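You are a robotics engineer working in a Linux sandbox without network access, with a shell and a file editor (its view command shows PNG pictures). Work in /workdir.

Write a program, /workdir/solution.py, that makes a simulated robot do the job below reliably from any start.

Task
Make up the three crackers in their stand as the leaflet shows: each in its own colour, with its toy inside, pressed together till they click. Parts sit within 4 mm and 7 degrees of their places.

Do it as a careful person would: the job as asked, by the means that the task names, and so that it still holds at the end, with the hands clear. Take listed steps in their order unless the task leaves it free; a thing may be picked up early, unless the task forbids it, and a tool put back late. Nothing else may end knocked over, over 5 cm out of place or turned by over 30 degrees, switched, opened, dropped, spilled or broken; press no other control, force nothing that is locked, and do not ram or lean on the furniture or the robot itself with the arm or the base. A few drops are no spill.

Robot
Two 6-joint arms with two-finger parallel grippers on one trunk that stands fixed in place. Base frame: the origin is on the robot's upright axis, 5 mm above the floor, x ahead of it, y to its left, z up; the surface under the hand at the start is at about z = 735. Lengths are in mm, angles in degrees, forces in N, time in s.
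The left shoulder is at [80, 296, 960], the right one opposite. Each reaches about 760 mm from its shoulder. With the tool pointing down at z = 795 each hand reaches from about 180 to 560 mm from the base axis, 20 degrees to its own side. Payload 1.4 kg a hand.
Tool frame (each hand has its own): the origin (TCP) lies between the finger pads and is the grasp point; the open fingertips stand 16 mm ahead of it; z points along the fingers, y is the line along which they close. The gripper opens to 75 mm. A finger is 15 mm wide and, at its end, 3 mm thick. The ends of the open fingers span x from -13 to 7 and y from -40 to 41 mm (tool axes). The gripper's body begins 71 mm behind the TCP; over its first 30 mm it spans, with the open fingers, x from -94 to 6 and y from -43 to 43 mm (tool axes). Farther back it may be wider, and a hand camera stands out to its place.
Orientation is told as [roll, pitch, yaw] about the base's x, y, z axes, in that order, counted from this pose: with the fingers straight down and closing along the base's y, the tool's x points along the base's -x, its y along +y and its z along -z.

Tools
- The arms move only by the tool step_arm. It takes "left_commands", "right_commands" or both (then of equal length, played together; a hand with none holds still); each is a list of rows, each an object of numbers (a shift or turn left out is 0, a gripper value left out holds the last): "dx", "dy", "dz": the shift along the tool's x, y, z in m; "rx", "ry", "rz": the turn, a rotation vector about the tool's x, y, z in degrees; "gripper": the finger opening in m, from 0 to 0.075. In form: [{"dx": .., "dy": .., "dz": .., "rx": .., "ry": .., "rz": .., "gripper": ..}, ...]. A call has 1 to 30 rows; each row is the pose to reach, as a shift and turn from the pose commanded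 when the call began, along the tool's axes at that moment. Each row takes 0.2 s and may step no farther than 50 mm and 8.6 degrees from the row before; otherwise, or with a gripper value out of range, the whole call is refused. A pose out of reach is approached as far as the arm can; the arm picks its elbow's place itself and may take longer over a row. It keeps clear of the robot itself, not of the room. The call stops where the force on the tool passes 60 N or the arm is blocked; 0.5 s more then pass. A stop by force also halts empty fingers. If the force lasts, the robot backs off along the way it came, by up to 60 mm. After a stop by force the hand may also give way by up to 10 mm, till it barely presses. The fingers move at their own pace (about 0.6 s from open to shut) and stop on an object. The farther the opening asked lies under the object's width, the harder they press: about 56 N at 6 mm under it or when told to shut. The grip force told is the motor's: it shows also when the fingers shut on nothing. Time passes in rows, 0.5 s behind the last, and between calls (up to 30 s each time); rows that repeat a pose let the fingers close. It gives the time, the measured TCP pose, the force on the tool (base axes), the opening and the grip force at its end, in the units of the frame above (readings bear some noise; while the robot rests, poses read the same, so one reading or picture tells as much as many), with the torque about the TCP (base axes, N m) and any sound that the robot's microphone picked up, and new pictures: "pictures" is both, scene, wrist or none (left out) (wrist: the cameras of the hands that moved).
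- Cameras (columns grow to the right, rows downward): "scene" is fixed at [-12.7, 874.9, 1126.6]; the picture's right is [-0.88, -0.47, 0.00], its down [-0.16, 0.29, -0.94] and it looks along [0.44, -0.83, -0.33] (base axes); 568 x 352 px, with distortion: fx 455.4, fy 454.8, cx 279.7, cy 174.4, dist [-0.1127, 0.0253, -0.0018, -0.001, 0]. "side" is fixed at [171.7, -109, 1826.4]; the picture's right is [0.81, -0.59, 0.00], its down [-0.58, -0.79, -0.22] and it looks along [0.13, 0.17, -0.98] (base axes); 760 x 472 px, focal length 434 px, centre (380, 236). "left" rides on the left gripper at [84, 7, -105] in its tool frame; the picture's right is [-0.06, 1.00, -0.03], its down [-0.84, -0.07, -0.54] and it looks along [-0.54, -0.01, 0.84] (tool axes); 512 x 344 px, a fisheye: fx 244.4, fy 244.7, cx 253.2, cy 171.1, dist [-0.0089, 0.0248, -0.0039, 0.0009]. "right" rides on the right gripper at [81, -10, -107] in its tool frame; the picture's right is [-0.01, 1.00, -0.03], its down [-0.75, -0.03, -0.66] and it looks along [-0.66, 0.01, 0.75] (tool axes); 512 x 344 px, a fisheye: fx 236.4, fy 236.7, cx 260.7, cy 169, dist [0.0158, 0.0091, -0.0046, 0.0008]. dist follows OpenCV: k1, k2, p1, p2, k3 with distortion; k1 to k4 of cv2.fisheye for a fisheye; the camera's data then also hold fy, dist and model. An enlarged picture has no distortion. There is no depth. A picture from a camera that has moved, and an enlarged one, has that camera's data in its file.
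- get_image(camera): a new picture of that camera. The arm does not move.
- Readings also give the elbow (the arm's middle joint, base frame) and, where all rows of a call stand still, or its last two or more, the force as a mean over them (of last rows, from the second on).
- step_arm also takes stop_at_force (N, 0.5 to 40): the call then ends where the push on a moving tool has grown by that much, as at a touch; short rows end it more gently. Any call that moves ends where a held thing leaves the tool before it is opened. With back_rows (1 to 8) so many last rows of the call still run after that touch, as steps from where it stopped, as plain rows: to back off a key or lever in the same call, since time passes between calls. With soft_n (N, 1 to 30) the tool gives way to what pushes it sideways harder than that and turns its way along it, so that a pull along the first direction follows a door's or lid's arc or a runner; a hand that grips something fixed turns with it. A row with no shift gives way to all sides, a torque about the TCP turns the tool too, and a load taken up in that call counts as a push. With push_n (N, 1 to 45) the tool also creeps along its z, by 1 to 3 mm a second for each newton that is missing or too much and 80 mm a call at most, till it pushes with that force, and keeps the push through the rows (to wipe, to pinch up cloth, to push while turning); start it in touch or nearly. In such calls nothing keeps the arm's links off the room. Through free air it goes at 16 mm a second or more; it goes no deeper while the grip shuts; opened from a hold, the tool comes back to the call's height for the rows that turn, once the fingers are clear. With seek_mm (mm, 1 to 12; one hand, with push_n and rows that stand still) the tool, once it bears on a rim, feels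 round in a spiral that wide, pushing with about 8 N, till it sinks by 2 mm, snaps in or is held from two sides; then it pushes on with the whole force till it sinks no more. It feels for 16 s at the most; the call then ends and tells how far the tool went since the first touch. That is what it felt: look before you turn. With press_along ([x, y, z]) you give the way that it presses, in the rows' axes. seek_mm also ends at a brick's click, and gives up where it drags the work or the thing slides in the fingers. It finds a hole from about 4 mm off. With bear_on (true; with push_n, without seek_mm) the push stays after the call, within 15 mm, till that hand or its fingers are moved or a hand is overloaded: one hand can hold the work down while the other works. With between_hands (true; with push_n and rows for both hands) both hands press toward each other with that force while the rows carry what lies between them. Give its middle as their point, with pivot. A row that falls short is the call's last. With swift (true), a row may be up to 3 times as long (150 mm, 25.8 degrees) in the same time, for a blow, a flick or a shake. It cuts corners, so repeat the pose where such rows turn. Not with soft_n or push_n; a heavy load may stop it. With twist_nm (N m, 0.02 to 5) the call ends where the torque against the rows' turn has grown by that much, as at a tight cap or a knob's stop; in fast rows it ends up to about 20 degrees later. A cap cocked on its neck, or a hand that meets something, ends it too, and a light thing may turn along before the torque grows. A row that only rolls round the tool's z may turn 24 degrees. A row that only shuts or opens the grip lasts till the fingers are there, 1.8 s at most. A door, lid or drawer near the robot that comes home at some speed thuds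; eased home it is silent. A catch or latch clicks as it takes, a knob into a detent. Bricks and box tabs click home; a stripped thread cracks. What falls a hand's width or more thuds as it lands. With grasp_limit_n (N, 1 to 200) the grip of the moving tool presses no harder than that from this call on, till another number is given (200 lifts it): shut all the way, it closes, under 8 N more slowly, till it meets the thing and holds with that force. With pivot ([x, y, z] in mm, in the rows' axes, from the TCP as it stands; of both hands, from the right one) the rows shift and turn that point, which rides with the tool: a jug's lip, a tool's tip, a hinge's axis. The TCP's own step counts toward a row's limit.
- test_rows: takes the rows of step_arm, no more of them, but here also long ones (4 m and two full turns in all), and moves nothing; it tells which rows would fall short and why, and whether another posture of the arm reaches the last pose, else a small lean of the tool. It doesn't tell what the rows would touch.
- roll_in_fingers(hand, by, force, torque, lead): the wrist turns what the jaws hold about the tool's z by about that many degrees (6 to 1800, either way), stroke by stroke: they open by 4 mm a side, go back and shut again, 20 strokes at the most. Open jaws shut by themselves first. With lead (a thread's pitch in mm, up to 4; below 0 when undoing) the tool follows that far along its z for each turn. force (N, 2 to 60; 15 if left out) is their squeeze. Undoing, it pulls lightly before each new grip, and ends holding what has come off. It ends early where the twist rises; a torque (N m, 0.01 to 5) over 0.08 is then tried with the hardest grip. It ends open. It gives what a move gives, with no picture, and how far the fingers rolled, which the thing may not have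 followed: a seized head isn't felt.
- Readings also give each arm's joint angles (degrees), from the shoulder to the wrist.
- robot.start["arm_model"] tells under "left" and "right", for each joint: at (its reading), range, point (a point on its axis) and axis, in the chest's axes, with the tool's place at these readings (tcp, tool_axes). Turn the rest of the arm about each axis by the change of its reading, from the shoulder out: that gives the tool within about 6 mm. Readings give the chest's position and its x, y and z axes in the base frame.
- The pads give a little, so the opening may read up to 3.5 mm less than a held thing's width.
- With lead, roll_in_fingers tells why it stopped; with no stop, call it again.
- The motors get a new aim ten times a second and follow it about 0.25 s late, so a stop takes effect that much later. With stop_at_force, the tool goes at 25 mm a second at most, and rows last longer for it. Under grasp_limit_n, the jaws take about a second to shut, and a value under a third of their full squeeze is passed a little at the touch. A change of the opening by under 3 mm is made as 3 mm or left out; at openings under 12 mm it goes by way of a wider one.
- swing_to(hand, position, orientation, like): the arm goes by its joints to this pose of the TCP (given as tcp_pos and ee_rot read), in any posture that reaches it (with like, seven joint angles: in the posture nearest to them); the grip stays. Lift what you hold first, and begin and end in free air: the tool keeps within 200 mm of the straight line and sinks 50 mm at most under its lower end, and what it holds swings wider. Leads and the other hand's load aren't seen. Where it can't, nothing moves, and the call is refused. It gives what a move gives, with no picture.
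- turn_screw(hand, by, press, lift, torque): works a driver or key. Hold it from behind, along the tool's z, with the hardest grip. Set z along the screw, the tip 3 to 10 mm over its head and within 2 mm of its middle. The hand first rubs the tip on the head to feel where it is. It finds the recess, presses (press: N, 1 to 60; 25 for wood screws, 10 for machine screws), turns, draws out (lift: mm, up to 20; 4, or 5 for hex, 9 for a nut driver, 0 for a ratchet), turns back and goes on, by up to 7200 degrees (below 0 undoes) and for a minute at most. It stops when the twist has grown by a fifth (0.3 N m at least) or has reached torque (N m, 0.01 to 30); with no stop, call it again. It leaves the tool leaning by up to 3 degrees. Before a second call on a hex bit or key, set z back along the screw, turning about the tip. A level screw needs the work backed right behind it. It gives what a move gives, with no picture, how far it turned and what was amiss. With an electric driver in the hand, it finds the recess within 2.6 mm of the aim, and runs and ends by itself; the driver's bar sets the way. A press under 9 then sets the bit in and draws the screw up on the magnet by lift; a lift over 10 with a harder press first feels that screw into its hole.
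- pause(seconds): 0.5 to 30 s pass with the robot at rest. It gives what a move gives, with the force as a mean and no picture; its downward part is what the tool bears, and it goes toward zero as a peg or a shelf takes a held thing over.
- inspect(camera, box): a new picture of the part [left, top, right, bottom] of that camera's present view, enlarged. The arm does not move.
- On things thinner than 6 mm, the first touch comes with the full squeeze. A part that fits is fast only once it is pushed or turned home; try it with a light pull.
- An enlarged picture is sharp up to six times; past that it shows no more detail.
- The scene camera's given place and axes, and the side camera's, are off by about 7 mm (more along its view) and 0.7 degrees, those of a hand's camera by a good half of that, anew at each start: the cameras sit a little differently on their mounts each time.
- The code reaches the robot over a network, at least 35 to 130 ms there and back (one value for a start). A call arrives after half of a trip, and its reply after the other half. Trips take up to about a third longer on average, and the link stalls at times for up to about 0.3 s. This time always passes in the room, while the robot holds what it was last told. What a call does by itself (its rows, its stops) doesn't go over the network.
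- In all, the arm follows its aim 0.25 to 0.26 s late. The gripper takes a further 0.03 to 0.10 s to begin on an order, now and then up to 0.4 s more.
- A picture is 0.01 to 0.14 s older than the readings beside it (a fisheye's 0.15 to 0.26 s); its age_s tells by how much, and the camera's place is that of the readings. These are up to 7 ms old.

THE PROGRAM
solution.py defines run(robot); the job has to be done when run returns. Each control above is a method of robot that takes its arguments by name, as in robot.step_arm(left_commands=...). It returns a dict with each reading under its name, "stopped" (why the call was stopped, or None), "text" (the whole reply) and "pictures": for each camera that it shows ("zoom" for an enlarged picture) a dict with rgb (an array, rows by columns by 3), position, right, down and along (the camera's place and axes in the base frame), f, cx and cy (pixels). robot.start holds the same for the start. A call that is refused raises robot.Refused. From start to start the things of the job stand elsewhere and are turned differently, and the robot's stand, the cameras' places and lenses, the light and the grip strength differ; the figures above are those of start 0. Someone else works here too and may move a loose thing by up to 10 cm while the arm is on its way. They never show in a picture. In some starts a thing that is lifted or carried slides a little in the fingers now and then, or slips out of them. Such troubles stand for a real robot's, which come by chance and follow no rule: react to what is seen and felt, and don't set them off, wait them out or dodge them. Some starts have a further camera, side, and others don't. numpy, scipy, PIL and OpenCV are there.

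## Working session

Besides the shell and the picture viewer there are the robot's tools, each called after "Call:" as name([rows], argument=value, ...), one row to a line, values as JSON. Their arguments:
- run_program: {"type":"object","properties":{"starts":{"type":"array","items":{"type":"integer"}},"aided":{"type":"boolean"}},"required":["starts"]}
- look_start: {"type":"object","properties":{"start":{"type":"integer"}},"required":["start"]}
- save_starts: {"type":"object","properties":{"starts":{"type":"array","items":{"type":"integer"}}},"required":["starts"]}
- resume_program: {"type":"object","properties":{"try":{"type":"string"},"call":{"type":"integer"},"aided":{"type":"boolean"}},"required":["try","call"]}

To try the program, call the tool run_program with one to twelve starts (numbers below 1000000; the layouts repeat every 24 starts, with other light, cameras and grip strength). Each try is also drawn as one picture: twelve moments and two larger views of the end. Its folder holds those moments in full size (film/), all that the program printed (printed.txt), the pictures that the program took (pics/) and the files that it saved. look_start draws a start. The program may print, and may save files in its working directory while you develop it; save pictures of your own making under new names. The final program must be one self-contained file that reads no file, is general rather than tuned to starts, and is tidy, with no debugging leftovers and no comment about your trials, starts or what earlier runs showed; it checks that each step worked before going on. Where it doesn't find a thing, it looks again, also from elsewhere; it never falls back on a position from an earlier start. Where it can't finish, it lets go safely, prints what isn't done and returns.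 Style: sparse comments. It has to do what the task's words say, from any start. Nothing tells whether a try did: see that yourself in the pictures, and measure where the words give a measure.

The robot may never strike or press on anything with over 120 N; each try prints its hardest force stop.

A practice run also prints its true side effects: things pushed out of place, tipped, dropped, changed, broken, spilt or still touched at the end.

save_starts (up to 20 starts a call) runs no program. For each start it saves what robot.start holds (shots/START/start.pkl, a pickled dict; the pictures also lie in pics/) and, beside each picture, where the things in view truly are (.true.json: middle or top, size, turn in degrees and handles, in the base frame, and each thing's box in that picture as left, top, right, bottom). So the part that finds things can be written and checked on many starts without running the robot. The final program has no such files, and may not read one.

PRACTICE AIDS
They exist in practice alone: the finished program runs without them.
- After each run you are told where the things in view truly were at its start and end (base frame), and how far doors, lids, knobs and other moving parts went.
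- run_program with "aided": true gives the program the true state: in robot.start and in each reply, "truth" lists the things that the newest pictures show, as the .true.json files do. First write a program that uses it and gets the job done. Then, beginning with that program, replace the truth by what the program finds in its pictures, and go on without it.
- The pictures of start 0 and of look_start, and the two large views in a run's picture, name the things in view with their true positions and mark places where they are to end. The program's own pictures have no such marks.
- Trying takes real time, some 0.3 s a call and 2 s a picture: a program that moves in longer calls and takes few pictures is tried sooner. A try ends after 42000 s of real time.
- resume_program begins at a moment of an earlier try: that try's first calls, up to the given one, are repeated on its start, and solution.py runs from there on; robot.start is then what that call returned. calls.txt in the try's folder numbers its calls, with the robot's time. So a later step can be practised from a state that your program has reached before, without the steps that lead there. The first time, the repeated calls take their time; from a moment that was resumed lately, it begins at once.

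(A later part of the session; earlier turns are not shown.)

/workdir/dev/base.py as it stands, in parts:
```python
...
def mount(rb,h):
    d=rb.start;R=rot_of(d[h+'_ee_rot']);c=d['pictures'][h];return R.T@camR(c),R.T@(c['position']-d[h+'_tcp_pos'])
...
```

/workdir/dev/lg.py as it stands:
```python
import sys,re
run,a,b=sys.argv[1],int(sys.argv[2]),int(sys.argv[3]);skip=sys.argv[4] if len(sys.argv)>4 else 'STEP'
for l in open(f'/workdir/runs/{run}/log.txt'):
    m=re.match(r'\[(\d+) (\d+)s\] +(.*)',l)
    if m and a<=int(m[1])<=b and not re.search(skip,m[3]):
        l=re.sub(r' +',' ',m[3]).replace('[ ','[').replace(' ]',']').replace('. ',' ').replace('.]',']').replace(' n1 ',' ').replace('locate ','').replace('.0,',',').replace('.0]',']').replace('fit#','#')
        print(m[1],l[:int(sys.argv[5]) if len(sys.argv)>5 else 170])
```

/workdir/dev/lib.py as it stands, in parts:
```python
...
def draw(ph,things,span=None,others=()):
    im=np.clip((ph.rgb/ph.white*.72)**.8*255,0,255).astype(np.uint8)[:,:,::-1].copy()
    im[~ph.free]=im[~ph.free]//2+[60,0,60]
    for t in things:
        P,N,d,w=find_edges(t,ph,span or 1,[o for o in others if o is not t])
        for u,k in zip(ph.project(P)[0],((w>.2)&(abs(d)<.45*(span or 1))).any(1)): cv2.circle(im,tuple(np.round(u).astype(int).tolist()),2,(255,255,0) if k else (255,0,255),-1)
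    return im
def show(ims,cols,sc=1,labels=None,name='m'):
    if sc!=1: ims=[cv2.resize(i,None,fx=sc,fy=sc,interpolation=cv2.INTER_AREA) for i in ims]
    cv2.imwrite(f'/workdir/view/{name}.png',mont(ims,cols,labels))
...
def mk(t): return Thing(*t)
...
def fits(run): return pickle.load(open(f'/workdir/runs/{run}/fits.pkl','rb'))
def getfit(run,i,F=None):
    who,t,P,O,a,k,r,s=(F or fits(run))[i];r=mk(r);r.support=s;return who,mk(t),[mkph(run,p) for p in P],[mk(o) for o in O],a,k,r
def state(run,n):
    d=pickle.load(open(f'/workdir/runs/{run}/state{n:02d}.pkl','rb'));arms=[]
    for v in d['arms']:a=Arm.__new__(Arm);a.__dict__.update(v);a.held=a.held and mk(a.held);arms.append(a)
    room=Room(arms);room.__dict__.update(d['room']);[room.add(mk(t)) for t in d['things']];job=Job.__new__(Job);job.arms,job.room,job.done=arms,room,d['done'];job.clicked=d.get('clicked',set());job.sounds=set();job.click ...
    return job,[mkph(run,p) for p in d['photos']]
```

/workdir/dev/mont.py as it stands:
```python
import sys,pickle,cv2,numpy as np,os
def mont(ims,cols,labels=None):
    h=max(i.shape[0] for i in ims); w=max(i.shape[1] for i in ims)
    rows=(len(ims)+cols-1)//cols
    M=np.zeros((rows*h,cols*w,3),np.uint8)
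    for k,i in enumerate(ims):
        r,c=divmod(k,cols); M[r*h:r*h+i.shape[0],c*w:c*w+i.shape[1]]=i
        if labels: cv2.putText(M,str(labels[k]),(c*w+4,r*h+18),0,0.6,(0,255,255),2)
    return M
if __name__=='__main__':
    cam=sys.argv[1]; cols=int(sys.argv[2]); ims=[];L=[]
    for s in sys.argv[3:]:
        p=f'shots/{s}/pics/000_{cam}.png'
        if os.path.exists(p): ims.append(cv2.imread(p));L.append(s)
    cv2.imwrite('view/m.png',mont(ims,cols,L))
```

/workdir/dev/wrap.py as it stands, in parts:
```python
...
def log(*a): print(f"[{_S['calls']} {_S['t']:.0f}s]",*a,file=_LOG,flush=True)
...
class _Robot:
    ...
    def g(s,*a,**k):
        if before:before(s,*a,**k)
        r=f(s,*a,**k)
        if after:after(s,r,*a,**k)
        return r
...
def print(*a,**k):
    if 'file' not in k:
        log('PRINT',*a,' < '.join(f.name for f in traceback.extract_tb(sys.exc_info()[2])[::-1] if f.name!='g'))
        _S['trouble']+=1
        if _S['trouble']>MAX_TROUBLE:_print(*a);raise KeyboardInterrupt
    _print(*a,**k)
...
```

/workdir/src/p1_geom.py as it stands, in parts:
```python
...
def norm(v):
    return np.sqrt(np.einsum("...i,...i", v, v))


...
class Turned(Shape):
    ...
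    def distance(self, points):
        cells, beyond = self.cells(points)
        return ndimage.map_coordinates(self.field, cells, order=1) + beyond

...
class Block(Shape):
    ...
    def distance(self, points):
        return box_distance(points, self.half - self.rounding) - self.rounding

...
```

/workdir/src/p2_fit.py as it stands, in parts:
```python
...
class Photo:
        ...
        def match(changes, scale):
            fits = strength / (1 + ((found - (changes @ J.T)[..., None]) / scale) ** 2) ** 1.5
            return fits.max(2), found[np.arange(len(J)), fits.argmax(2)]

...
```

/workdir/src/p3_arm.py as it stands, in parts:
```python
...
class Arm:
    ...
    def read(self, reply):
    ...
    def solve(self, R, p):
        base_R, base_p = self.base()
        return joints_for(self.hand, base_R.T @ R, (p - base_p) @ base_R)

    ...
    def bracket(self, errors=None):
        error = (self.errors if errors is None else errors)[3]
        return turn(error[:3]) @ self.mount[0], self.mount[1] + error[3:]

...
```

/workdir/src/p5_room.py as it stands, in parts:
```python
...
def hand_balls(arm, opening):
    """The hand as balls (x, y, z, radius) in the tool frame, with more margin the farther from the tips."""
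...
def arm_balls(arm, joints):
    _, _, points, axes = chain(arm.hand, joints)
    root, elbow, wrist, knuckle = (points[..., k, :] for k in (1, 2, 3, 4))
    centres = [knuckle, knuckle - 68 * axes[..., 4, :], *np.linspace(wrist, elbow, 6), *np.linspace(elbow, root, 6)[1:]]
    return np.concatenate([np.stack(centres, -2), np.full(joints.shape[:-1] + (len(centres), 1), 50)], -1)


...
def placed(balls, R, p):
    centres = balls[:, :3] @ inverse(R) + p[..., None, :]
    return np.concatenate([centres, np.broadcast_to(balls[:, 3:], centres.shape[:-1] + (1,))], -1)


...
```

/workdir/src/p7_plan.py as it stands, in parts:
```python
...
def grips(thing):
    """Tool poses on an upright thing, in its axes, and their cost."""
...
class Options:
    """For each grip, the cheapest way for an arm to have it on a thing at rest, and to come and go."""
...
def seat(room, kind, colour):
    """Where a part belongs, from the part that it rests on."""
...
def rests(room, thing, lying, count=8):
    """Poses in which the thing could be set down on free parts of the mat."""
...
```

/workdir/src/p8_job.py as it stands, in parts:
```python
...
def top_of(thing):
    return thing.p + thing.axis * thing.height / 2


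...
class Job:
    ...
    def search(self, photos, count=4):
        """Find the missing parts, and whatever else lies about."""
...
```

View /workdir/view/m.png

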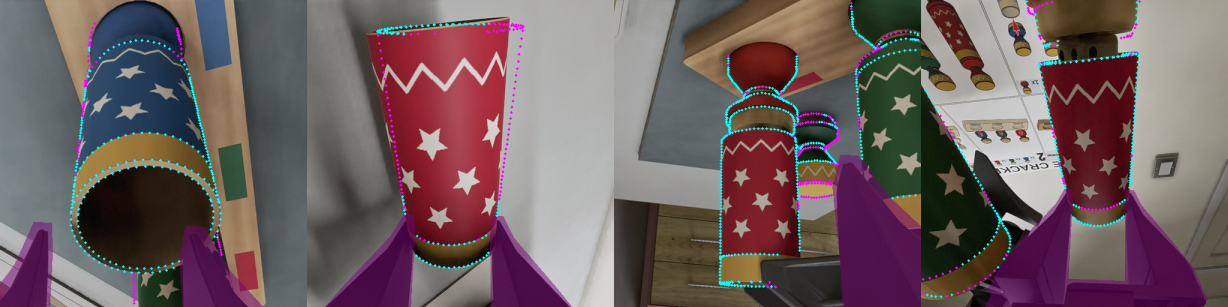

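View /workdir/runs/016_start36/film.png

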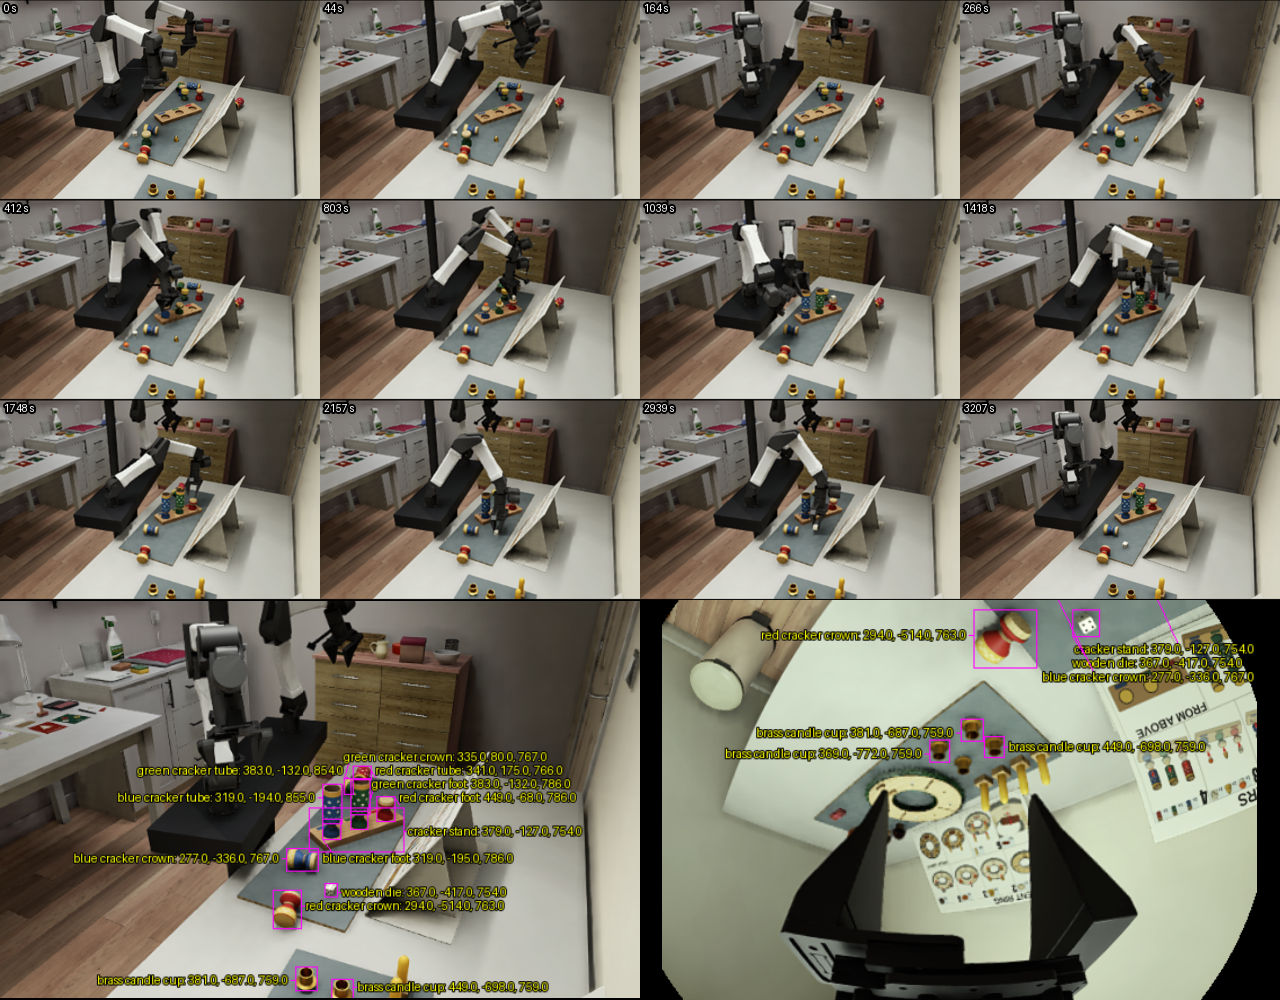

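```bash
cd /workdir/dev && grep 'STEP\|SEARCH' ../runs/016_start36/log.txt | sed -n '13,24p' | tr '\n' ' '; python - <<'P'
from lib import *
run='016_start36';F=fits(run)
for n in 12,15,16,17,19:
    job,_=state(run,n);print(n,job.arms[1].lag.round(2).tolist())
job,_=state(run,19);room=job.room;arm=job.arms[0];print(arm.bracket()[1],arm.mount[1])
for i in 281,286,292,297:
    P=F[i][2][0];bR,bp=arm.bracket();R=P['R']@bR.T;p=P['p']-R@bp;q=arm.solve(R,p)
    B=np.vstack([placed(hand_balls(arm,45),R,p),arm_balls(arm,q)[:8]])
    print(i,F[i][0],q.round(),p.round(),P['p'].round(),[(str(t),round((g:=t.distance(B[:,:3])-B[:,3]).min()),int(g.argmin())-len(B)) for t in room.things.values() if (t.distance(B[:,:3])-B[:,3]).min()<30])
P
```

```text
[552 823s] STEP state14 [594 912s] STEP state15 [624 953s] STEP state16 [704 1074s] STEP state17 [747 1133s] STEP state18 [790 1189s] STEP state19 [830 1245s] STEP state20 [872 1300s] STEP state21 [1122 1634s] SEARCH state23 [1129 1660s] STEP state24 [1185 1740s] STEP state25 [1211 1784s] STEP state27 12 [[-0.6, -0.28, 0.35, -0.82, 0.22, -0.69], [0.12, 0.91, 1.29, 0.21, 0.7, 0.01]]
15 [[0.52, -0.2, 0.09, -0.48, -0.82, -0.34], [0.62, 0.81, 1.39, 0.32, 0.16, 0.62]]
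16 [[0.05, -0.41, 0.23, -0.37, -0.84, -0.02], [0.59, 0.66, 0.83, 0.6, 0.17, 0.13]]
17 [[-0.31, -0.77, 0.59, -0.73, -1.2, -0.38], [0.95, 1.02, 1.19, 0.24, -0.19, -0.23]]
19 [[1.44, -4.45, 1.92, -2.29, -3.76, 0.56], [2.2, -0.19, 3.08, -2.09, -1.24, 1.31]]
[  79.9     1.68 -109.09] [  79.95    2.97 -107.73]
281 feel [-58.  45. 116. -75. -52.   7.] [450. -68. 910.] [347. -51. 824.] [('green tube', 2, -24)]
286 feel [-58.  48. 116. -81. -52.   7.] [450. -69. 908.] [350. -56. 817.] [('green tube', 0, -24)]
292 locate [-58.  46. 116. -75. -52.   7.] [449. -68. 909.] [346. -50. 822.] [('green tube', 2, -24)]
297 locate [-58.  48. 116. -82. -52.   7.] [450. -69. 907.] [351. -57. 816.] [('green tube', 0, -24)]
```

```bash
cd /workdir/dev && python - <<'P'
from lib import *
import json
run='016_start36';F=fits(run)
job,_=state(run,17);room=job.room
def q_of(i):
    P=F[i][2][0];arm=[a for a in job.arms if (a.white==P['white']).all()][0];bR,bp=arm.bracket();R=P['R']@bR.T;p=P['p']-R@bp;return arm,arm.solve(R,p),R,p
for i in 239,240,241,243,245,246,249,251,252,255,257,258,261:
    arm,q,R,p=q_of(i);r=mk(F[i][6]);print(i,F[i][0],arm.hand,q.round(1),p.round(1),((top_of(r)-p)@R).round(1))
a,b=q_of(240),q_of(243)
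A,B=[np.vstack([placed(hand_balls(x[0],45),x[2],x[3]),arm_balls(x[0],x[1])]) for x in (a,b)]
print((norm(A[:,None,:3]-B[:,:3])-A[:,None,3]-B[:,3]).min())
P
sed -n '706,732p' ../runs/016_start36/calls.txt | awk '{printf "%s:%s ",$1,$2}'
```

```text
239 tamp right [ 18.8  10.8 103.9  60.5   4.   -6.3] [ 344.1 -221.1  934.1] [ 5.6 30.5 32.5]
240 tamp right [ 21.    7.7 109.9  54.6   1.4  -4.6] [ 334.1 -203.5  922.7] [ 4.6  8.6 23.4]
241 locate right [ 22.5   4.8 100.1  68.2   5.8  -2.8] [ 325.5 -210.7  980.5] [ 0.9 19.9 80.8]
243 locate left [-57.   16.5 133.6 -17.4   1.9   6.8] [289.1 -48.8 840.6] [-145.3  -26.6   72.4]
245 tamp right [ 20.6  14.1 101.2  63.5   2.   -0.1] [ 336.8 -202.8  929.7] [ 5.4  9.7 30.6]
246 tamp right [ 21.   11.  105.6  59.4   2.   -0.2] [ 332.9 -201.9  925.7] [ 3.4  7.5 26.7]
249 locate left [-49.8  15.3 139.1 -24.1  19.3 -87.8] [255.  -78.3 883.1] [-18.1 -98.   98.8]
251 tamp right [ 14.6   3.6 112.4  59.  -20.3 -68. ] [ 334.3 -208.9  930.4] [ 0.7  4.4 34.4]
252 tamp right [ 14.8   0.7 116.8  54.3 -20.8 -67.8] [ 332.6 -206.5  925.4] [ 0.9  4.2 28.8]
255 locate left [-60.    6.1 123.4  15.9  -3.5 -83.1] [236.  -70.6 914.3] [ -27.  -113.2  104.7]
257 tamp right [ 20.9   9.5 107.5  56.3   2.3  -0.1] [ 337.6 -202.   924.3] [ 8.   9.8 24.7]
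258 tamp right [ 21.4   6.6 110.3  53.8   2.3   0.3] [ 334.7 -199.9  925.9] [ 7.4  7.1 26.2]
261 locate left [-54.1  13.8 131.2 -16.2   2.9  -1.9] [307.1 -55.9 871.1] [-97.7 -61.6  86.8]
87.7800174439919
706:1084.2 707:1084.3 708:1086.0 709:1087.6 710:1089.0 711:1090.4 712:1091.8 713:1093.2 714:1094.3 715:1095.5 716:1096.7 717:1097.9 718:1098.7 719:1098.8 720:1100.1 721:1101.0 722:1102.0 723:1103.2 724:1104.4 725:1105.4 726:1106.4 727:1107.3 728:1108.3 729:1109.3 730:1110.3 731:1111.3 732:1112.3 
```

```bash
cd /workdir/dev && grep 'GRASP\|TAMP' ../runs/016_start47/log.txt | sed -n '5,8p' | cut -c1-100;  python lg.py 016_start47 400 520 'STEP|locate|lower|feel' 150 | sed -n '/GRASP toad/,$p' | head -24;  grep 'GRASP\|TAMP' ../runs/016_start34/log.txt | sed -n '9,16p' | cut -c1-100
```

```text
[438 698s] == GRASP bell right cost 4.2 final True lean 10 open 42
[477 752s] == GRASP toadstool right cost 8.0 final True lean 17 open 42
[578 866s] == GRASP toadstool left cost 5.6 final True lean 20 open 42
[626 926s] == GRASP die right cost 9.5 final True lean 3 open 27
477 == GRASP toadstool right cost 8.0 final True lean 17 open 42
480 #102 grasp toadstool s1.00 d[0.5 -0.2 -0.1] a1.8 tilt76.3
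484 grasped True gap 22.9 of 24.0 [-0.9 -0.1 0.2]
494 sight [3.9 37.7 0.7] [-3.7 0.1 37.7] TRUE [-3 0 37.1] tilt 1 base [439, 34, 794] 0 lean 58 watch [319 18 92]
506 sight [0.4 6.7 0.6] [0.3 -0.4 6.7] TRUE [0 -1 6.1] tilt 1 base [439, 34, 794] 0 lean 59 watch [319 18 94]
517 ease -0.6 [2.1 2.3 0.4] F [-1.6 -2.7 0.7]
520 sight [2.8 2.7 1.2] [1.2 2.4 2.7] TRUE [1 1 2.1] tilt 1 base [439, 34, 794] 0 lean 59 watch [319 18 95]
[424 631s] == GRASP blue tube left cost 6.4 final True lean 20 open 60
[514 741s] == TAMP blue tube
[541 782s] == TAMP blue tube
[576 832s] == TAMP blue tube
[608 875s] == GRASP green tube left cost 5.1 final True lean 40 open 67
[658 942s] == TAMP green tube
[691 985s] == GRASP green crown right cost 5.6 final True lean 32 open 67
[778 1141s] == GRASP green crown left cost 6.0 final True lean 21 open 67
```

```bash
cd /workdir/dev && python lg.py 016_start47 521 577 'STEP|locate|lower|feel' 80 | sed 's/base.*//' | awk 'NR%2==1' | head -12;  python lg.py 016_start34 424 514 'STEP|locate|feel' 105 | sed 's/base.*//'; python lg.py 016_start34 514 608 'STEP|locate|feel|press [0-9] ' 80 | head -32 | awk 'NR<5||NR%2==0'
```

```text
525 sight [0.8 6.2 0.6] [0.4 -0.7 6.2] TRUE [0 -2 5.1] tilt 2 
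537 sight [0.6 1.5 0.1] [0.5 -0.4 1.5] TRUE [0 -2 0.1] tilt 2 
541 sight [1 1.9 1.4] [0.8 0.5 1.9] TRUE [1 -1 1.1] tilt 2 
545 sight [2.8 3.1 0.8] [1.9 1.9 3.1] TRUE [1 1 2.1] tilt 4 
561 ease -0.6 [0.2 1.8 0] F [-1.4 -1.9 1.6]
564 ease -1.6 [0.4 2 0.5] F [0.5 0.2 -1.2]
568 ease -2.6 [0.7 0.9 0.4] F [-0.5 0.4 2]
576 final [7.7 0 0.4]
424 == GRASP blue tube left cost 6.4 final True lean 20 open 60
427 #177 grasp blue tube s0.91 d[0.9 2.3 1.9] a0.5 tilt90.3
433 grasped True gap 47.5 of 48.8 [0.9 0.3 0]
443 sight [5.2 60 1.4] [1.4 4.6 60] TRUE [1 4 58.7] tilt 2 
445 #184 check_toy toadstool n2 s0.61 d[0.6 -1 -0.1] a0.2 tilt0.2
446 lower 50.0 [1.1 48.9 0.5] F [-1.3 1.6 1.6]
447 lower 17.6 [0.6 17.5 0.2] F [0.9 -1.8 0.8]
450 sight [1.7 16.1 0.3] [-1.2 0.7 16.1] TRUE [-1 0 15.7] tilt 0 
460 lower 12.6 [0.5 12.9 0.2] F [1.5 -1.1 0.7]
461 ease 1.0 [3.3 7.5 1] F [-0.7 1.3 1.6]
464 sight [0.7 8.3 0.5] [1 -0.2 8.3] TRUE [1 -1 7.7] tilt 1 
470 lower 17.6 [1.1 16.4 0.4] F [-0.3 -0.2 0.7]
473 sight [0.8 15.9 0.6] [-0.5 -0.6 15.9] TRUE [0 -1 14.7] tilt 1 
483 lower 12.6 [0.9 13.6 0.2] F [-0.9 -0.1 -0.6]
484 ease 1.0 [5.9 11.2 1.7] F [-0.6 0.8 1.9]
487 sight [4.7 11.8 1.4] [2.2 -2.9 11.8] TRUE [3 -3 10.7] tilt 1 
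490 lower 17.6 [0.6 17.8 0.1] F [0.1 -0.6 0.6]
493 sight [0.7 17.5 0.1] [0.6 -0.5 17.5] TRUE [1 0 16.7] tilt 0 
503 lower 12.6 [0.1 13.5 0.1] F [0.7 -1.1 -2]
504 ease 1.0 [0 2 0.1] F [0.3 -0.9 0.2]
507 sight [0.2 1.7 0.1] [-0.2 0.2 1.7] TRUE [0 0 1.7] tilt 0 
512 final [0.1 1.5 0.4]
512 CHECK blue tube False clicked False TRUE [0 0 1.7] tilt 0 
514 == TAMP blue tube
514 == TAMP blue tube
518 #219 tamp blue tube s0.93 d[1.3 0.9 -1.2] a0.1 tilt0.4
522 #220 tamp blue tube s0.95 d[-0 -0.3 0.5] a0.1 tilt0.3
524 tamping right lean 20 [23.4 16.5 95.3 55 14.6 54.9]
529 press 15 [-11.7 -5.7 -26.8] tilt 5.0 F [0.1 0.3 0.1] gap 44.5
539 final [0.4 2.1 0.3]
541 == TAMP blue tube
549 #226 tamp blue tube s0.96 d[-0.1 0.5 0.5] a0.3 tilt0.2
559 press 12 [0.2 2 -3.7] tilt 0.6 F [-0.3 0.1 5.8] gap 44.5
561 press 18 [3.5 4.5 -5.5] tilt 1.4 F [-0.1 0.8 9] gap 44.8
563 press 24 [4.5 5.3 -6.3] tilt 1.6 F [0.4 2.7 15.6] gap 44.8
565 press 19 [4.1 4.1 -6] tilt 1.4 F [-0.1 1.2 11.5] gap 44.8
574 final [0.6 2.8 0.2]
576 == TAMP blue tube
585 #232 tamp blue tube s0.94 d[-0.1 0.3 0.2] a0.1 tilt0.3
591 press 12 [-0.2 0.1 -1.1] tilt 0.2 F [0.1 -0.4 9.1] gap 44.5
593 press 18 [-0.1 0.2 -1.6] tilt 0.2 F [-0.4 -1.1 15] gap 44.5
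594 press 21 [0.7 0.7 -2.5] tilt 0.1 F [1.2 -1.2 17.1] gap 44.5
```

```bash
cd /workdir/dev && python lg.py 016_start34 524 530 'STEP|locate|feel' 80; python lg.py 016_start34 549 566 'STEP|locate|feel' 80 | head -8; python - <<'P'
from lib import *
for run in '016_start34','016_start32','016_start47':
  F=fits(run);job,_=state(run,3);out=[]
  for i,f in enumerate(F):
    if f[0]=='tamp':
        P=f[2][0];arm=[a for a in job.arms if (a.white==P['white']).all()][0];bR,bp=arm.bracket();R=P['R']@bR.T;p=P['p']-R@bp;r=mk(f[6])
        if F[i-1][0]=='tamp':out.append(f'{i}{arm.hand[0]}{r.kind[0]}{((top_of(r)-p)@R).round().astype(int).tolist()}')
  print(run,*out)
run='016_start34';F=fits(run);ims=[]
for i in 220,226,269,272:
    who,t,P,O,a,k,r=getfit(run,i,F)
    ims.append(draw(P[0],[r],others=O+[r]))
show(ims,4,.55)
P
grep -A9 'TAMP blue tube' ../runs/016_start32/log.txt | head -10 | cut -c10-90
```

```text
524 tamping right lean 20 [23.4 16.5 95.3 55 14.6 54.9]
525 press 3 [0.2 -0.8 -0.1] tilt 0.1 F [0.6 -0.6 0.3] gap 42.2
526 press 6 [-2.2 -2.1 -2.6] tilt 0.9 F [-0.5 -0.5 2.6] gap 42.0
527 press 9 [-2.9 -2.6 -2.9] tilt 1.1 F [-1.2 -1.4 6.5] gap 41.8
528 press 12 [-2.6 -3.9 -3.7] tilt 1.2 F [-0.4 -0.6 8.2] gap 41.5
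529 press 15 [-11.7 -5.7 -26.8] tilt 5.0 F [0.1 0.3 0.1] gap 44.5
530 press 10 [-1 0.7 -23.4] tilt 1.5 F [1.9 0.6 0.6] gap 44.5
549 #226 tamp blue tube s0.96 d[-0.1 0.5 0.5] a0.3 tilt0.2
555 tamping right lean 20 [23.5 16.8 94.7 55.9 14.8 57.4]
556 press 3 [-0.1 -0.4 0] tilt 0.3 F [0.7 -0.7 0.8] gap 44.5
557 press 6 [-1.6 -0.8 -1.7] tilt 0.6 F [0.1 -0.1 2.3] gap 44.5
558 press 9 [0.1 0.4 -2.5] tilt 0.2 F [-0.3 0.9 3.3] gap 44.5
559 press 12 [0.2 2 -3.7] tilt 0.6 F [-0.3 0.1 5.8] gap 44.5
560 press 15 [2.4 3.7 -4.9] tilt 1.1 F [-0.3 0.8 9.2] gap 44.5
561 press 18 [3.5 4.5 -5.5] tilt 1.4 F [-0.1 0.8 9] gap 44.8
016_start34 172lt[7, 0, 27] 220rt[8, 0, 25] 226rt[8, 0, 27] 232rt[9, -1, 27] 260rt[7, 0, 27] 298rc[8, 0, 27] 328rc[8, 0, 28] 355lc[8, -1, 27]
016_start32 168lt[8, -1, 26] 174lt[9, 1, 28] 202lt[7, 0, 27] 230lt[6, 0, 28] 262lc[8, 0, 26] 289lc[7, -1, 26] 322lc[8, 0, 26]
016_start47 240rt[7, 1, 27] 270lt[7, -1, 27] 321rt[9, -1, 27] 348rc[7, 0, 26] 375lc[8, -1, 26] 406rc[8, 1, 28]
] == TAMP blue tube
]    fit#167 tamp blue tube n1 s0.91 d[ 0.6 -0.3 -1. ] a0.2 tilt0.2
]    fit#168 tamp blue tube n1 s0.92 d[ 0.1 -0.6  0.4] a0.1 tilt0.2
]   tamping left lean 20 [-11.8  22.7  91.8  52.7 -14.2 -48.2]
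]   press 3 [-1.4 -0.3 -1. ] tilt 0.4 F [-0.9  0.3  0.2] gap 42.2
]   press 6 [-1.3 -0.1 -0.9] tilt 0.3 F [ 1.1 -0.6  4.8] gap 42.2
]   press 9 [-1.1 -0.3 -1.3] tilt 0.3 F [-0.9  0.4  8.3] gap 42.2
]   press 12 [ 1.8 -3.2 -3.4] tilt 1.0 F [0.3 0.2 8.8] gap 42.2
]   press 15 [ 1.6 -2.9 -3.4] tilt 0.9 F [-1.4 -0.4 11.6] gap 42.2
]   press 18 [ 2.9 -3.4 -3.6] tilt 1.1 F [ 0.4 -0.5 15.9] gap 42.5
```

View /workdir/view/m.png

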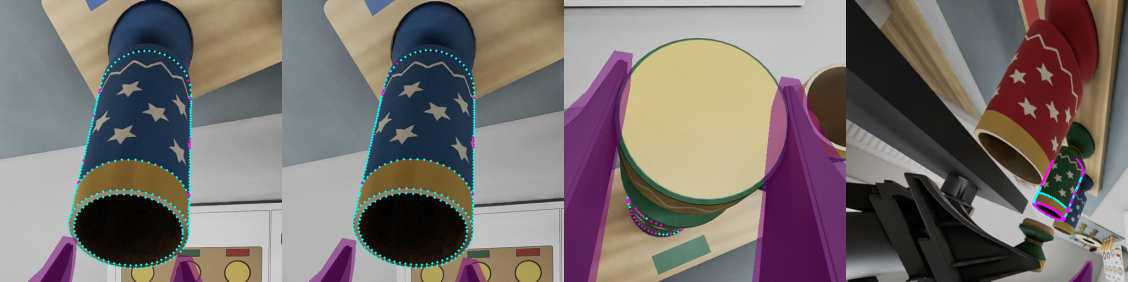

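```bash
cd /workdir/dev && cat > tm.py <<'P'
import sys,glob,re,numpy as np
for f in sorted(g for a in sys.argv[1:] for g in glob.glob(f'/workdir/runs/{a}*/log.txt')):
    T=open(f).read();s=float(re.search(r'size (\S+)',T)[1]);out=[]
    for m in re.finditer(r'CHECK (die|bell|toadstool) True .*TRUE \[(.*?)\]',T):out.append(m[1][0]+str([int(float(x)) for x in m[2].split()[:2]]))
    for b in T.split('== TAMP ')[1:]:
        b=b.split('CHECK')[0]
        if 'tube' not in b.split('\n')[0]:continue
        P=[(int(m[1]),np.array(m[2].split(),float),float(m[3])) for m in re.finditer(r'press (\d+) \[(.*?)\].*gap (\S+)',b)][:-4]
        if P:out.append(f"| {b[0]} g{P[0][2]-40.8*s:+.1f} d{np.hypot(*P[min(1,len(P)-1)][1][:2]):.1f}/{max(np.hypot(*p[1][:2]) for p in P):.1f} z{P[-1][1][2]:.0f} F{P[-1][0]}"+'s'*('snap' in b))
    print(f.split('/')[-2],*out)
P
python tm.py 014 016
```

```text
014_start0 t[0, -1] b[1, 0] d[0, 0] | r g-1.7 d0.9/2.9 z-15 F33 | r g-1.7 d2.8/2.8 z-8 F24s | g g-1.3 d1.7/1.7 z-8 F3 | g g-1.7 d1.2/1.5 z-5 F27s | b g-1.3 d0.4/1.0 z-7 F27s
014_start10 t[2, 1] b[1, -1] d[1, 1] | r g-2.1 d0.8/0.8 z-5 F21s | g g-2.1 d0.3/0.9 z-4 F24s | b g-2.1 d0.4/0.4 z-3 F27s
014_start2 t[0, 1] b[0, 0] d[0, 0] | b g-0.7 d1.2/1.3 z-2 F21s | r g-0.7 d1.1/1.4 z-2 F21s | g g-0.7 d0.0/0.9 z-2 F30s
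014_start7 t[2, 0] d[0, 0] b[0, 0] | g g-0.1 d1.2/2.1 z-3 F27s | b g+0.1 d0.4/1.2 z-2 F27s | r g+0.1 d0.8/1.1 z-2 F27s
016_start32 b[0, 0] t[1, 1] d[-1, 1] | b g+0.1 d1.3/6.6 z-10 F48 | b g-0.3 d0.1/0.9 z-3 F27s | g g+0.1 d0.8/1.4 z-2 F27s | r g+0.1 d0.5/0.9 z-3 F30s
016_start34 b[0, 0] t[0, 0] d[1, 0] | r g-1.1 d0.7/2.7 z-5 F27s | b g-2.1 d3.0/13.0 z-27 F15 | b g+0.2 d1.8/8.6 z-7 F27 | b g+0.2 d0.2/1.0 z-4 F27s | g g+0.2 d0.2/0.4 z-4 F27s
016_start36 b[0, 0] t[1, 1] d[0, 0] | g g-0.1 d0.4/1.1 z-4 F24s | b g-0.1 d4.8/6.8 z-17 F15 | b g-0.4 d1.6/2.5 z-16 F15 | b g-0.1 d6.5/8.7 z-3 F9 | b g-0.1 d4.1/6.2 z-14 F12
016_start47 b[1, 0] t[-1, 1] d[1, 0] | g g-0.3 d1.6/1.6 z-3 F21s | b g-1.8 d1.1/1.2 z-5 F27s | r g-0.3 d0.2/0.5 z-3 F27s
```

```bash
cd /workdir/dev && awk '/GRASP red tube.*final True/{p=1} /TAMP red tube/{p=0} p' ../runs/016_start47/log.txt | grep -v 'locate\|feel\|STEP' | sed 's/^\[\([0-9]*\) [0-9]*s\] */\1 /; s/  */ /g; s/watch.*//; s/\.0,/,/g' | cut -c1-120; python - <<'P'
import re,glob,numpy as np
out={}
for f in sorted(glob.glob('/workdir/runs/01[46]*/log.txt')):
    kind=None;prev=0
    for l in open(f):
        if m:=re.search(r'GRASP (?:\w+ )?(\w+) (left|right)',l):kind=m[1]
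        c=int(re.match(r'\[(\d+)',l)[1]) if l[0]=='[' else 0
        if m:=re.search(r'lower (\S+) \[(.*?)\]',l):lo=np.array(m[2].split(),float);n=c-prev;fresh=True
        if (m:=re.search(r'ease 1.0 \[(.*?)\]',l)) and not('start36' in f and c>872):
            e=np.array(m[1].split(),float);out.setdefault((kind,e[1]<5.3),[]).append(f'{lo[0]:.1f}/{n}>{e[0]:.1f}')
        if 'fit#' not in l:prev=c
for k,v in out.items():print(k,*v)
P
```

```text
868 == GRASP red tube left cost 6.0 final True lean 30 open 61
871 fit#278 grasp red tube n1 s0.92 d[-1.1 0.3 0.7] a0.5 tilt89.5
875 grasped True gap 42.1 of 43.2 [-1.2 0.2 0.6]
885 sight [ 6.9 56.8 0.5] [ 1.2 6.5 56.8] TRUE [ 1. 6. 54.9] tilt 0 base [449, -134, 794.0] 0 lean 60 
887 fit#285 check_toy die n2 s0.97 d[-0.6 0.2 -0.6] a1.1 tilt0.6
889 lower 50.0 [ 1.2 48.5 0.2] F [ 0.5 -0.3 -0.6]
895 lower 16.4 [ 1.3 17.1 0.2] F [-1.5 1.3 0.3]
898 sight [ 0.7 16.6 0.1] [ 0.6 0.4 16.6] TRUE [ 1. 0. 14.9] tilt 0 base [449, -134, 794.0] 0 lean 61 
908 lower 11.4 [ 1.2 12.5 0.2] F [ 0.7 1.7 -0.2]
909 ease 1.0 [ 5.4 10.4 1.4] F [0.3 0. 1.8]
912 sight [ 5.3 10.7 0.8] [ 2.7 -3.9 10.7] TRUE [ 2. -4. 8.9] tilt 1 base [450, -134, 794.0] 0 lean 62 
915 lower 16.4 [ 0.7 17.2 0.2] F [ 1.1 -1.3 -0.7]
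918 sight [ 0.6 16.5 0. ] [ 0. -0.6 16.5] TRUE [ 0. 0. 14.9] tilt 0 base [450, -134, 794.0] 0 lean 61 
928 lower 11.4 [ 0.1 11.1 0. ] F [-0.8 0.5 0.7]
929 ease 1.0 [1.4 4.9 0.5] F [-0.8 0. 0.7]
932 sight [0.1 5.5 0.3] [0.2 0.2 5.5] TRUE [0. 1. 3.9] tilt 1 base [451, -134, 794.0] 0 lean 62 
933 lower 16.4 [ 0.7 17.7 0.2] F [ 0.4 -1.1 -1.4]
936 sight [ 0.8 16.7 0.2] [ 0.5 0.8 16.7] TRUE [ 1. 1. 14.9] tilt 0 base [450, -133, 794.0] 0 lean 62 
943 lower 11.4 [ 0.1 11.6 0.1] F [-2. 3.4 1.2]
944 ease 1.0 [0.4 1.5 0.2] F [-0.5 -0.9 1.4]
947 sight [0.3 2.3 0.4] [-0.1 -0.1 2.3] TRUE [0. 0. 0.9] tilt 0 base [450, -134, 794.0] 0 lean 62 
952 final [0.2 1.4 0.1]
952 CHECK red tube False clicked False TRUE [0. 0. 0.9] tilt 0 base [450, -134, 794.0] 0
('tube', np.True_) 1.2/10>0.7 0.2/10>0.3 0.5/10>1.0 0.3/4>0.2 1.2/10>0.5 0.4/10>0.2 0.3/5>0.4 0.3/1>0.5 1.0/10>0.5 0.3/6>0.5 0.2/1>0.6 0.0/6>0.5 0.1/1>0.6 0.7/10>0.4 0.5/10>1.6 0.2/7>0.5 0.1/10>0.0 0.8/10>0.7 0.1/4>0.4 0.1/1>0.8 1.1/10>0.8 0.6/10>0.4 0.1/10>1.4 0.1/7>0.4
('tube', np.False_) 0.1/7>2.9 0.2/6>1.5 0.2/7>2.9 0.2/7>2.8 0.5/10>3.3 0.9/10>5.9 1.1/10>4.8 1.2/10>2.5 1.2/10>5.4
('crown', np.True_) 0.3/8>0.6 0.2/4>0.4 0.4/9>0.4 0.3/1>0.4 0.2/10>0.4 0.2/4>0.8 0.2/9>1.2 1.1/10>1.8 0.2/8>0.5 0.4/9>1.2 0.5/10>0.9 0.2/6>0.3 1.5/10>0.5 0.2/3>0.7 0.2/4>0.5 0.1/7>1.4 0.4/9>1.3 0.3/6>1.2 0.2/4>0.1
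('crown', np.False_) 0.2/6>0.6 0.4/1>0.9 0.3/9>2.8 0.2/2>2.7 0.2/3>1.6 0.3/3>2.5 0.2/8>0.8
```

```bash
cd /workdir/dev && python - <<'P'
from lib import *
ims=[]
for run,I in ('016_start47',(112,115,169,377)),:
  F=fits(run)
  for i in I:
    who,t,P,O,a,k,r=getfit(run,i,F)
    ims.append(draw(P[0],[r,O[-1]],others=O+[r]))
show(ims,4,.5)
P
```

```text
(no output)
```

View /workdir/view/m.png

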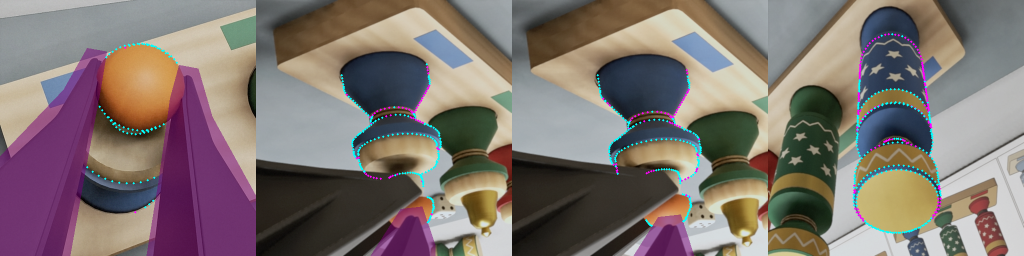

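```bash
cd /workdir/dev && python - <<'P'
from lib import *
job,_=state('016_start36',31);room=job.room;t=room.things['toy','red'];print(t.p,t.R.round(1).tolist(),room.detours[t.key])
g=seat(room,*t.key);gR,gp,c=grips(t);ln=np.repeat(np.arange(-180,180,10),4);sd=np.tile(np.arange(4),36)
for a in room.arms:
  for n,x in ('take',t),('put',g):
    o=Options(room,a,x,gR,gp);print(a.hand,n,[(s,ln[k].min(),ln[k].max(),round(o.cost[k].min())) for s in range(4) if (k:=np.isfinite(o.cost)&(sd==s)).any()].__repr__().replace('np.int64',''))
print([r.p.round().tolist() for r in rests(room,t,False)][::3],room.mat[1:])
for n in 25,27,29,31,33,35,37:print(state('016_start36',n)[0].room.things[t.key].p.round(),end=' ')
P
python lg.py 016_start36 1037 1075 'STEP|locate' 110 | head -14
```

```text
[ 380.39 -420.19  751.83] [[1.0, -0.0, 0.0], [0.0, 0.0, -1.0], [0.0, 1.0, 0.0]] 4
left take []
left put [(1, (20), (60), 4)]
right take [(1, (-110), (-80), 7), (3, (70), (100), 7)]
right put [(1, (0), (60), 4), (2, (10), (20), 4), (3, (-60), (10), 4)]
[[550.0, 170.0, 753.0], [490.0, 130.0, 753.0], [280.0, -20.0, 753.0], [530.0, 70.0, 753.0], [410.0, -310.0, 753.0], [460.0, 200.0, 753.0], [200.0, -460.0, 753.0], [380.0, -420.0, 753.0]] (array([ 372.57, -139.98]), array([370., 135.]))
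[450. -15. 773.] [ 411. -310.  752.] [ 410. -309.  752.] [ 380. -420.  752.] [ 380. -420.  752.] [ 380. -420.  752.] [ 378. -419.  752.] 1037 #346 feel red tube s0.78 d[-0.2 0 -0.4] a0.6 tilt3.8
1037 sight [7.5 17.6 4] [1.7 -4.1 17.5] TRUE [1 -4 16.8] tilt 5 base [449, -68, 786] 0 lean 97 watch [301 19 104]
1037 PRINT Looking again: the red tube does not go in insert < place < step < work
1040 #351 feel red tube s0.94 d[-0.4 0 0.3] a0.6 tilt3.1
1041 SET DOWN None state22
1045 #352 feel red tube s0.96 d[-0.3 0.2 4] a4.9 tilt97.6
1048 lower 30.0 [7.2 26.4 1.4] F [0.5 -0.8 -1]
1051 lower 5.0 [3.2 4.1 0.2] F [0.4 -0.3 -0.5]
1052 ease -1.5 [6 -0.2 1] F [-2.5 1.4 6.3]
```

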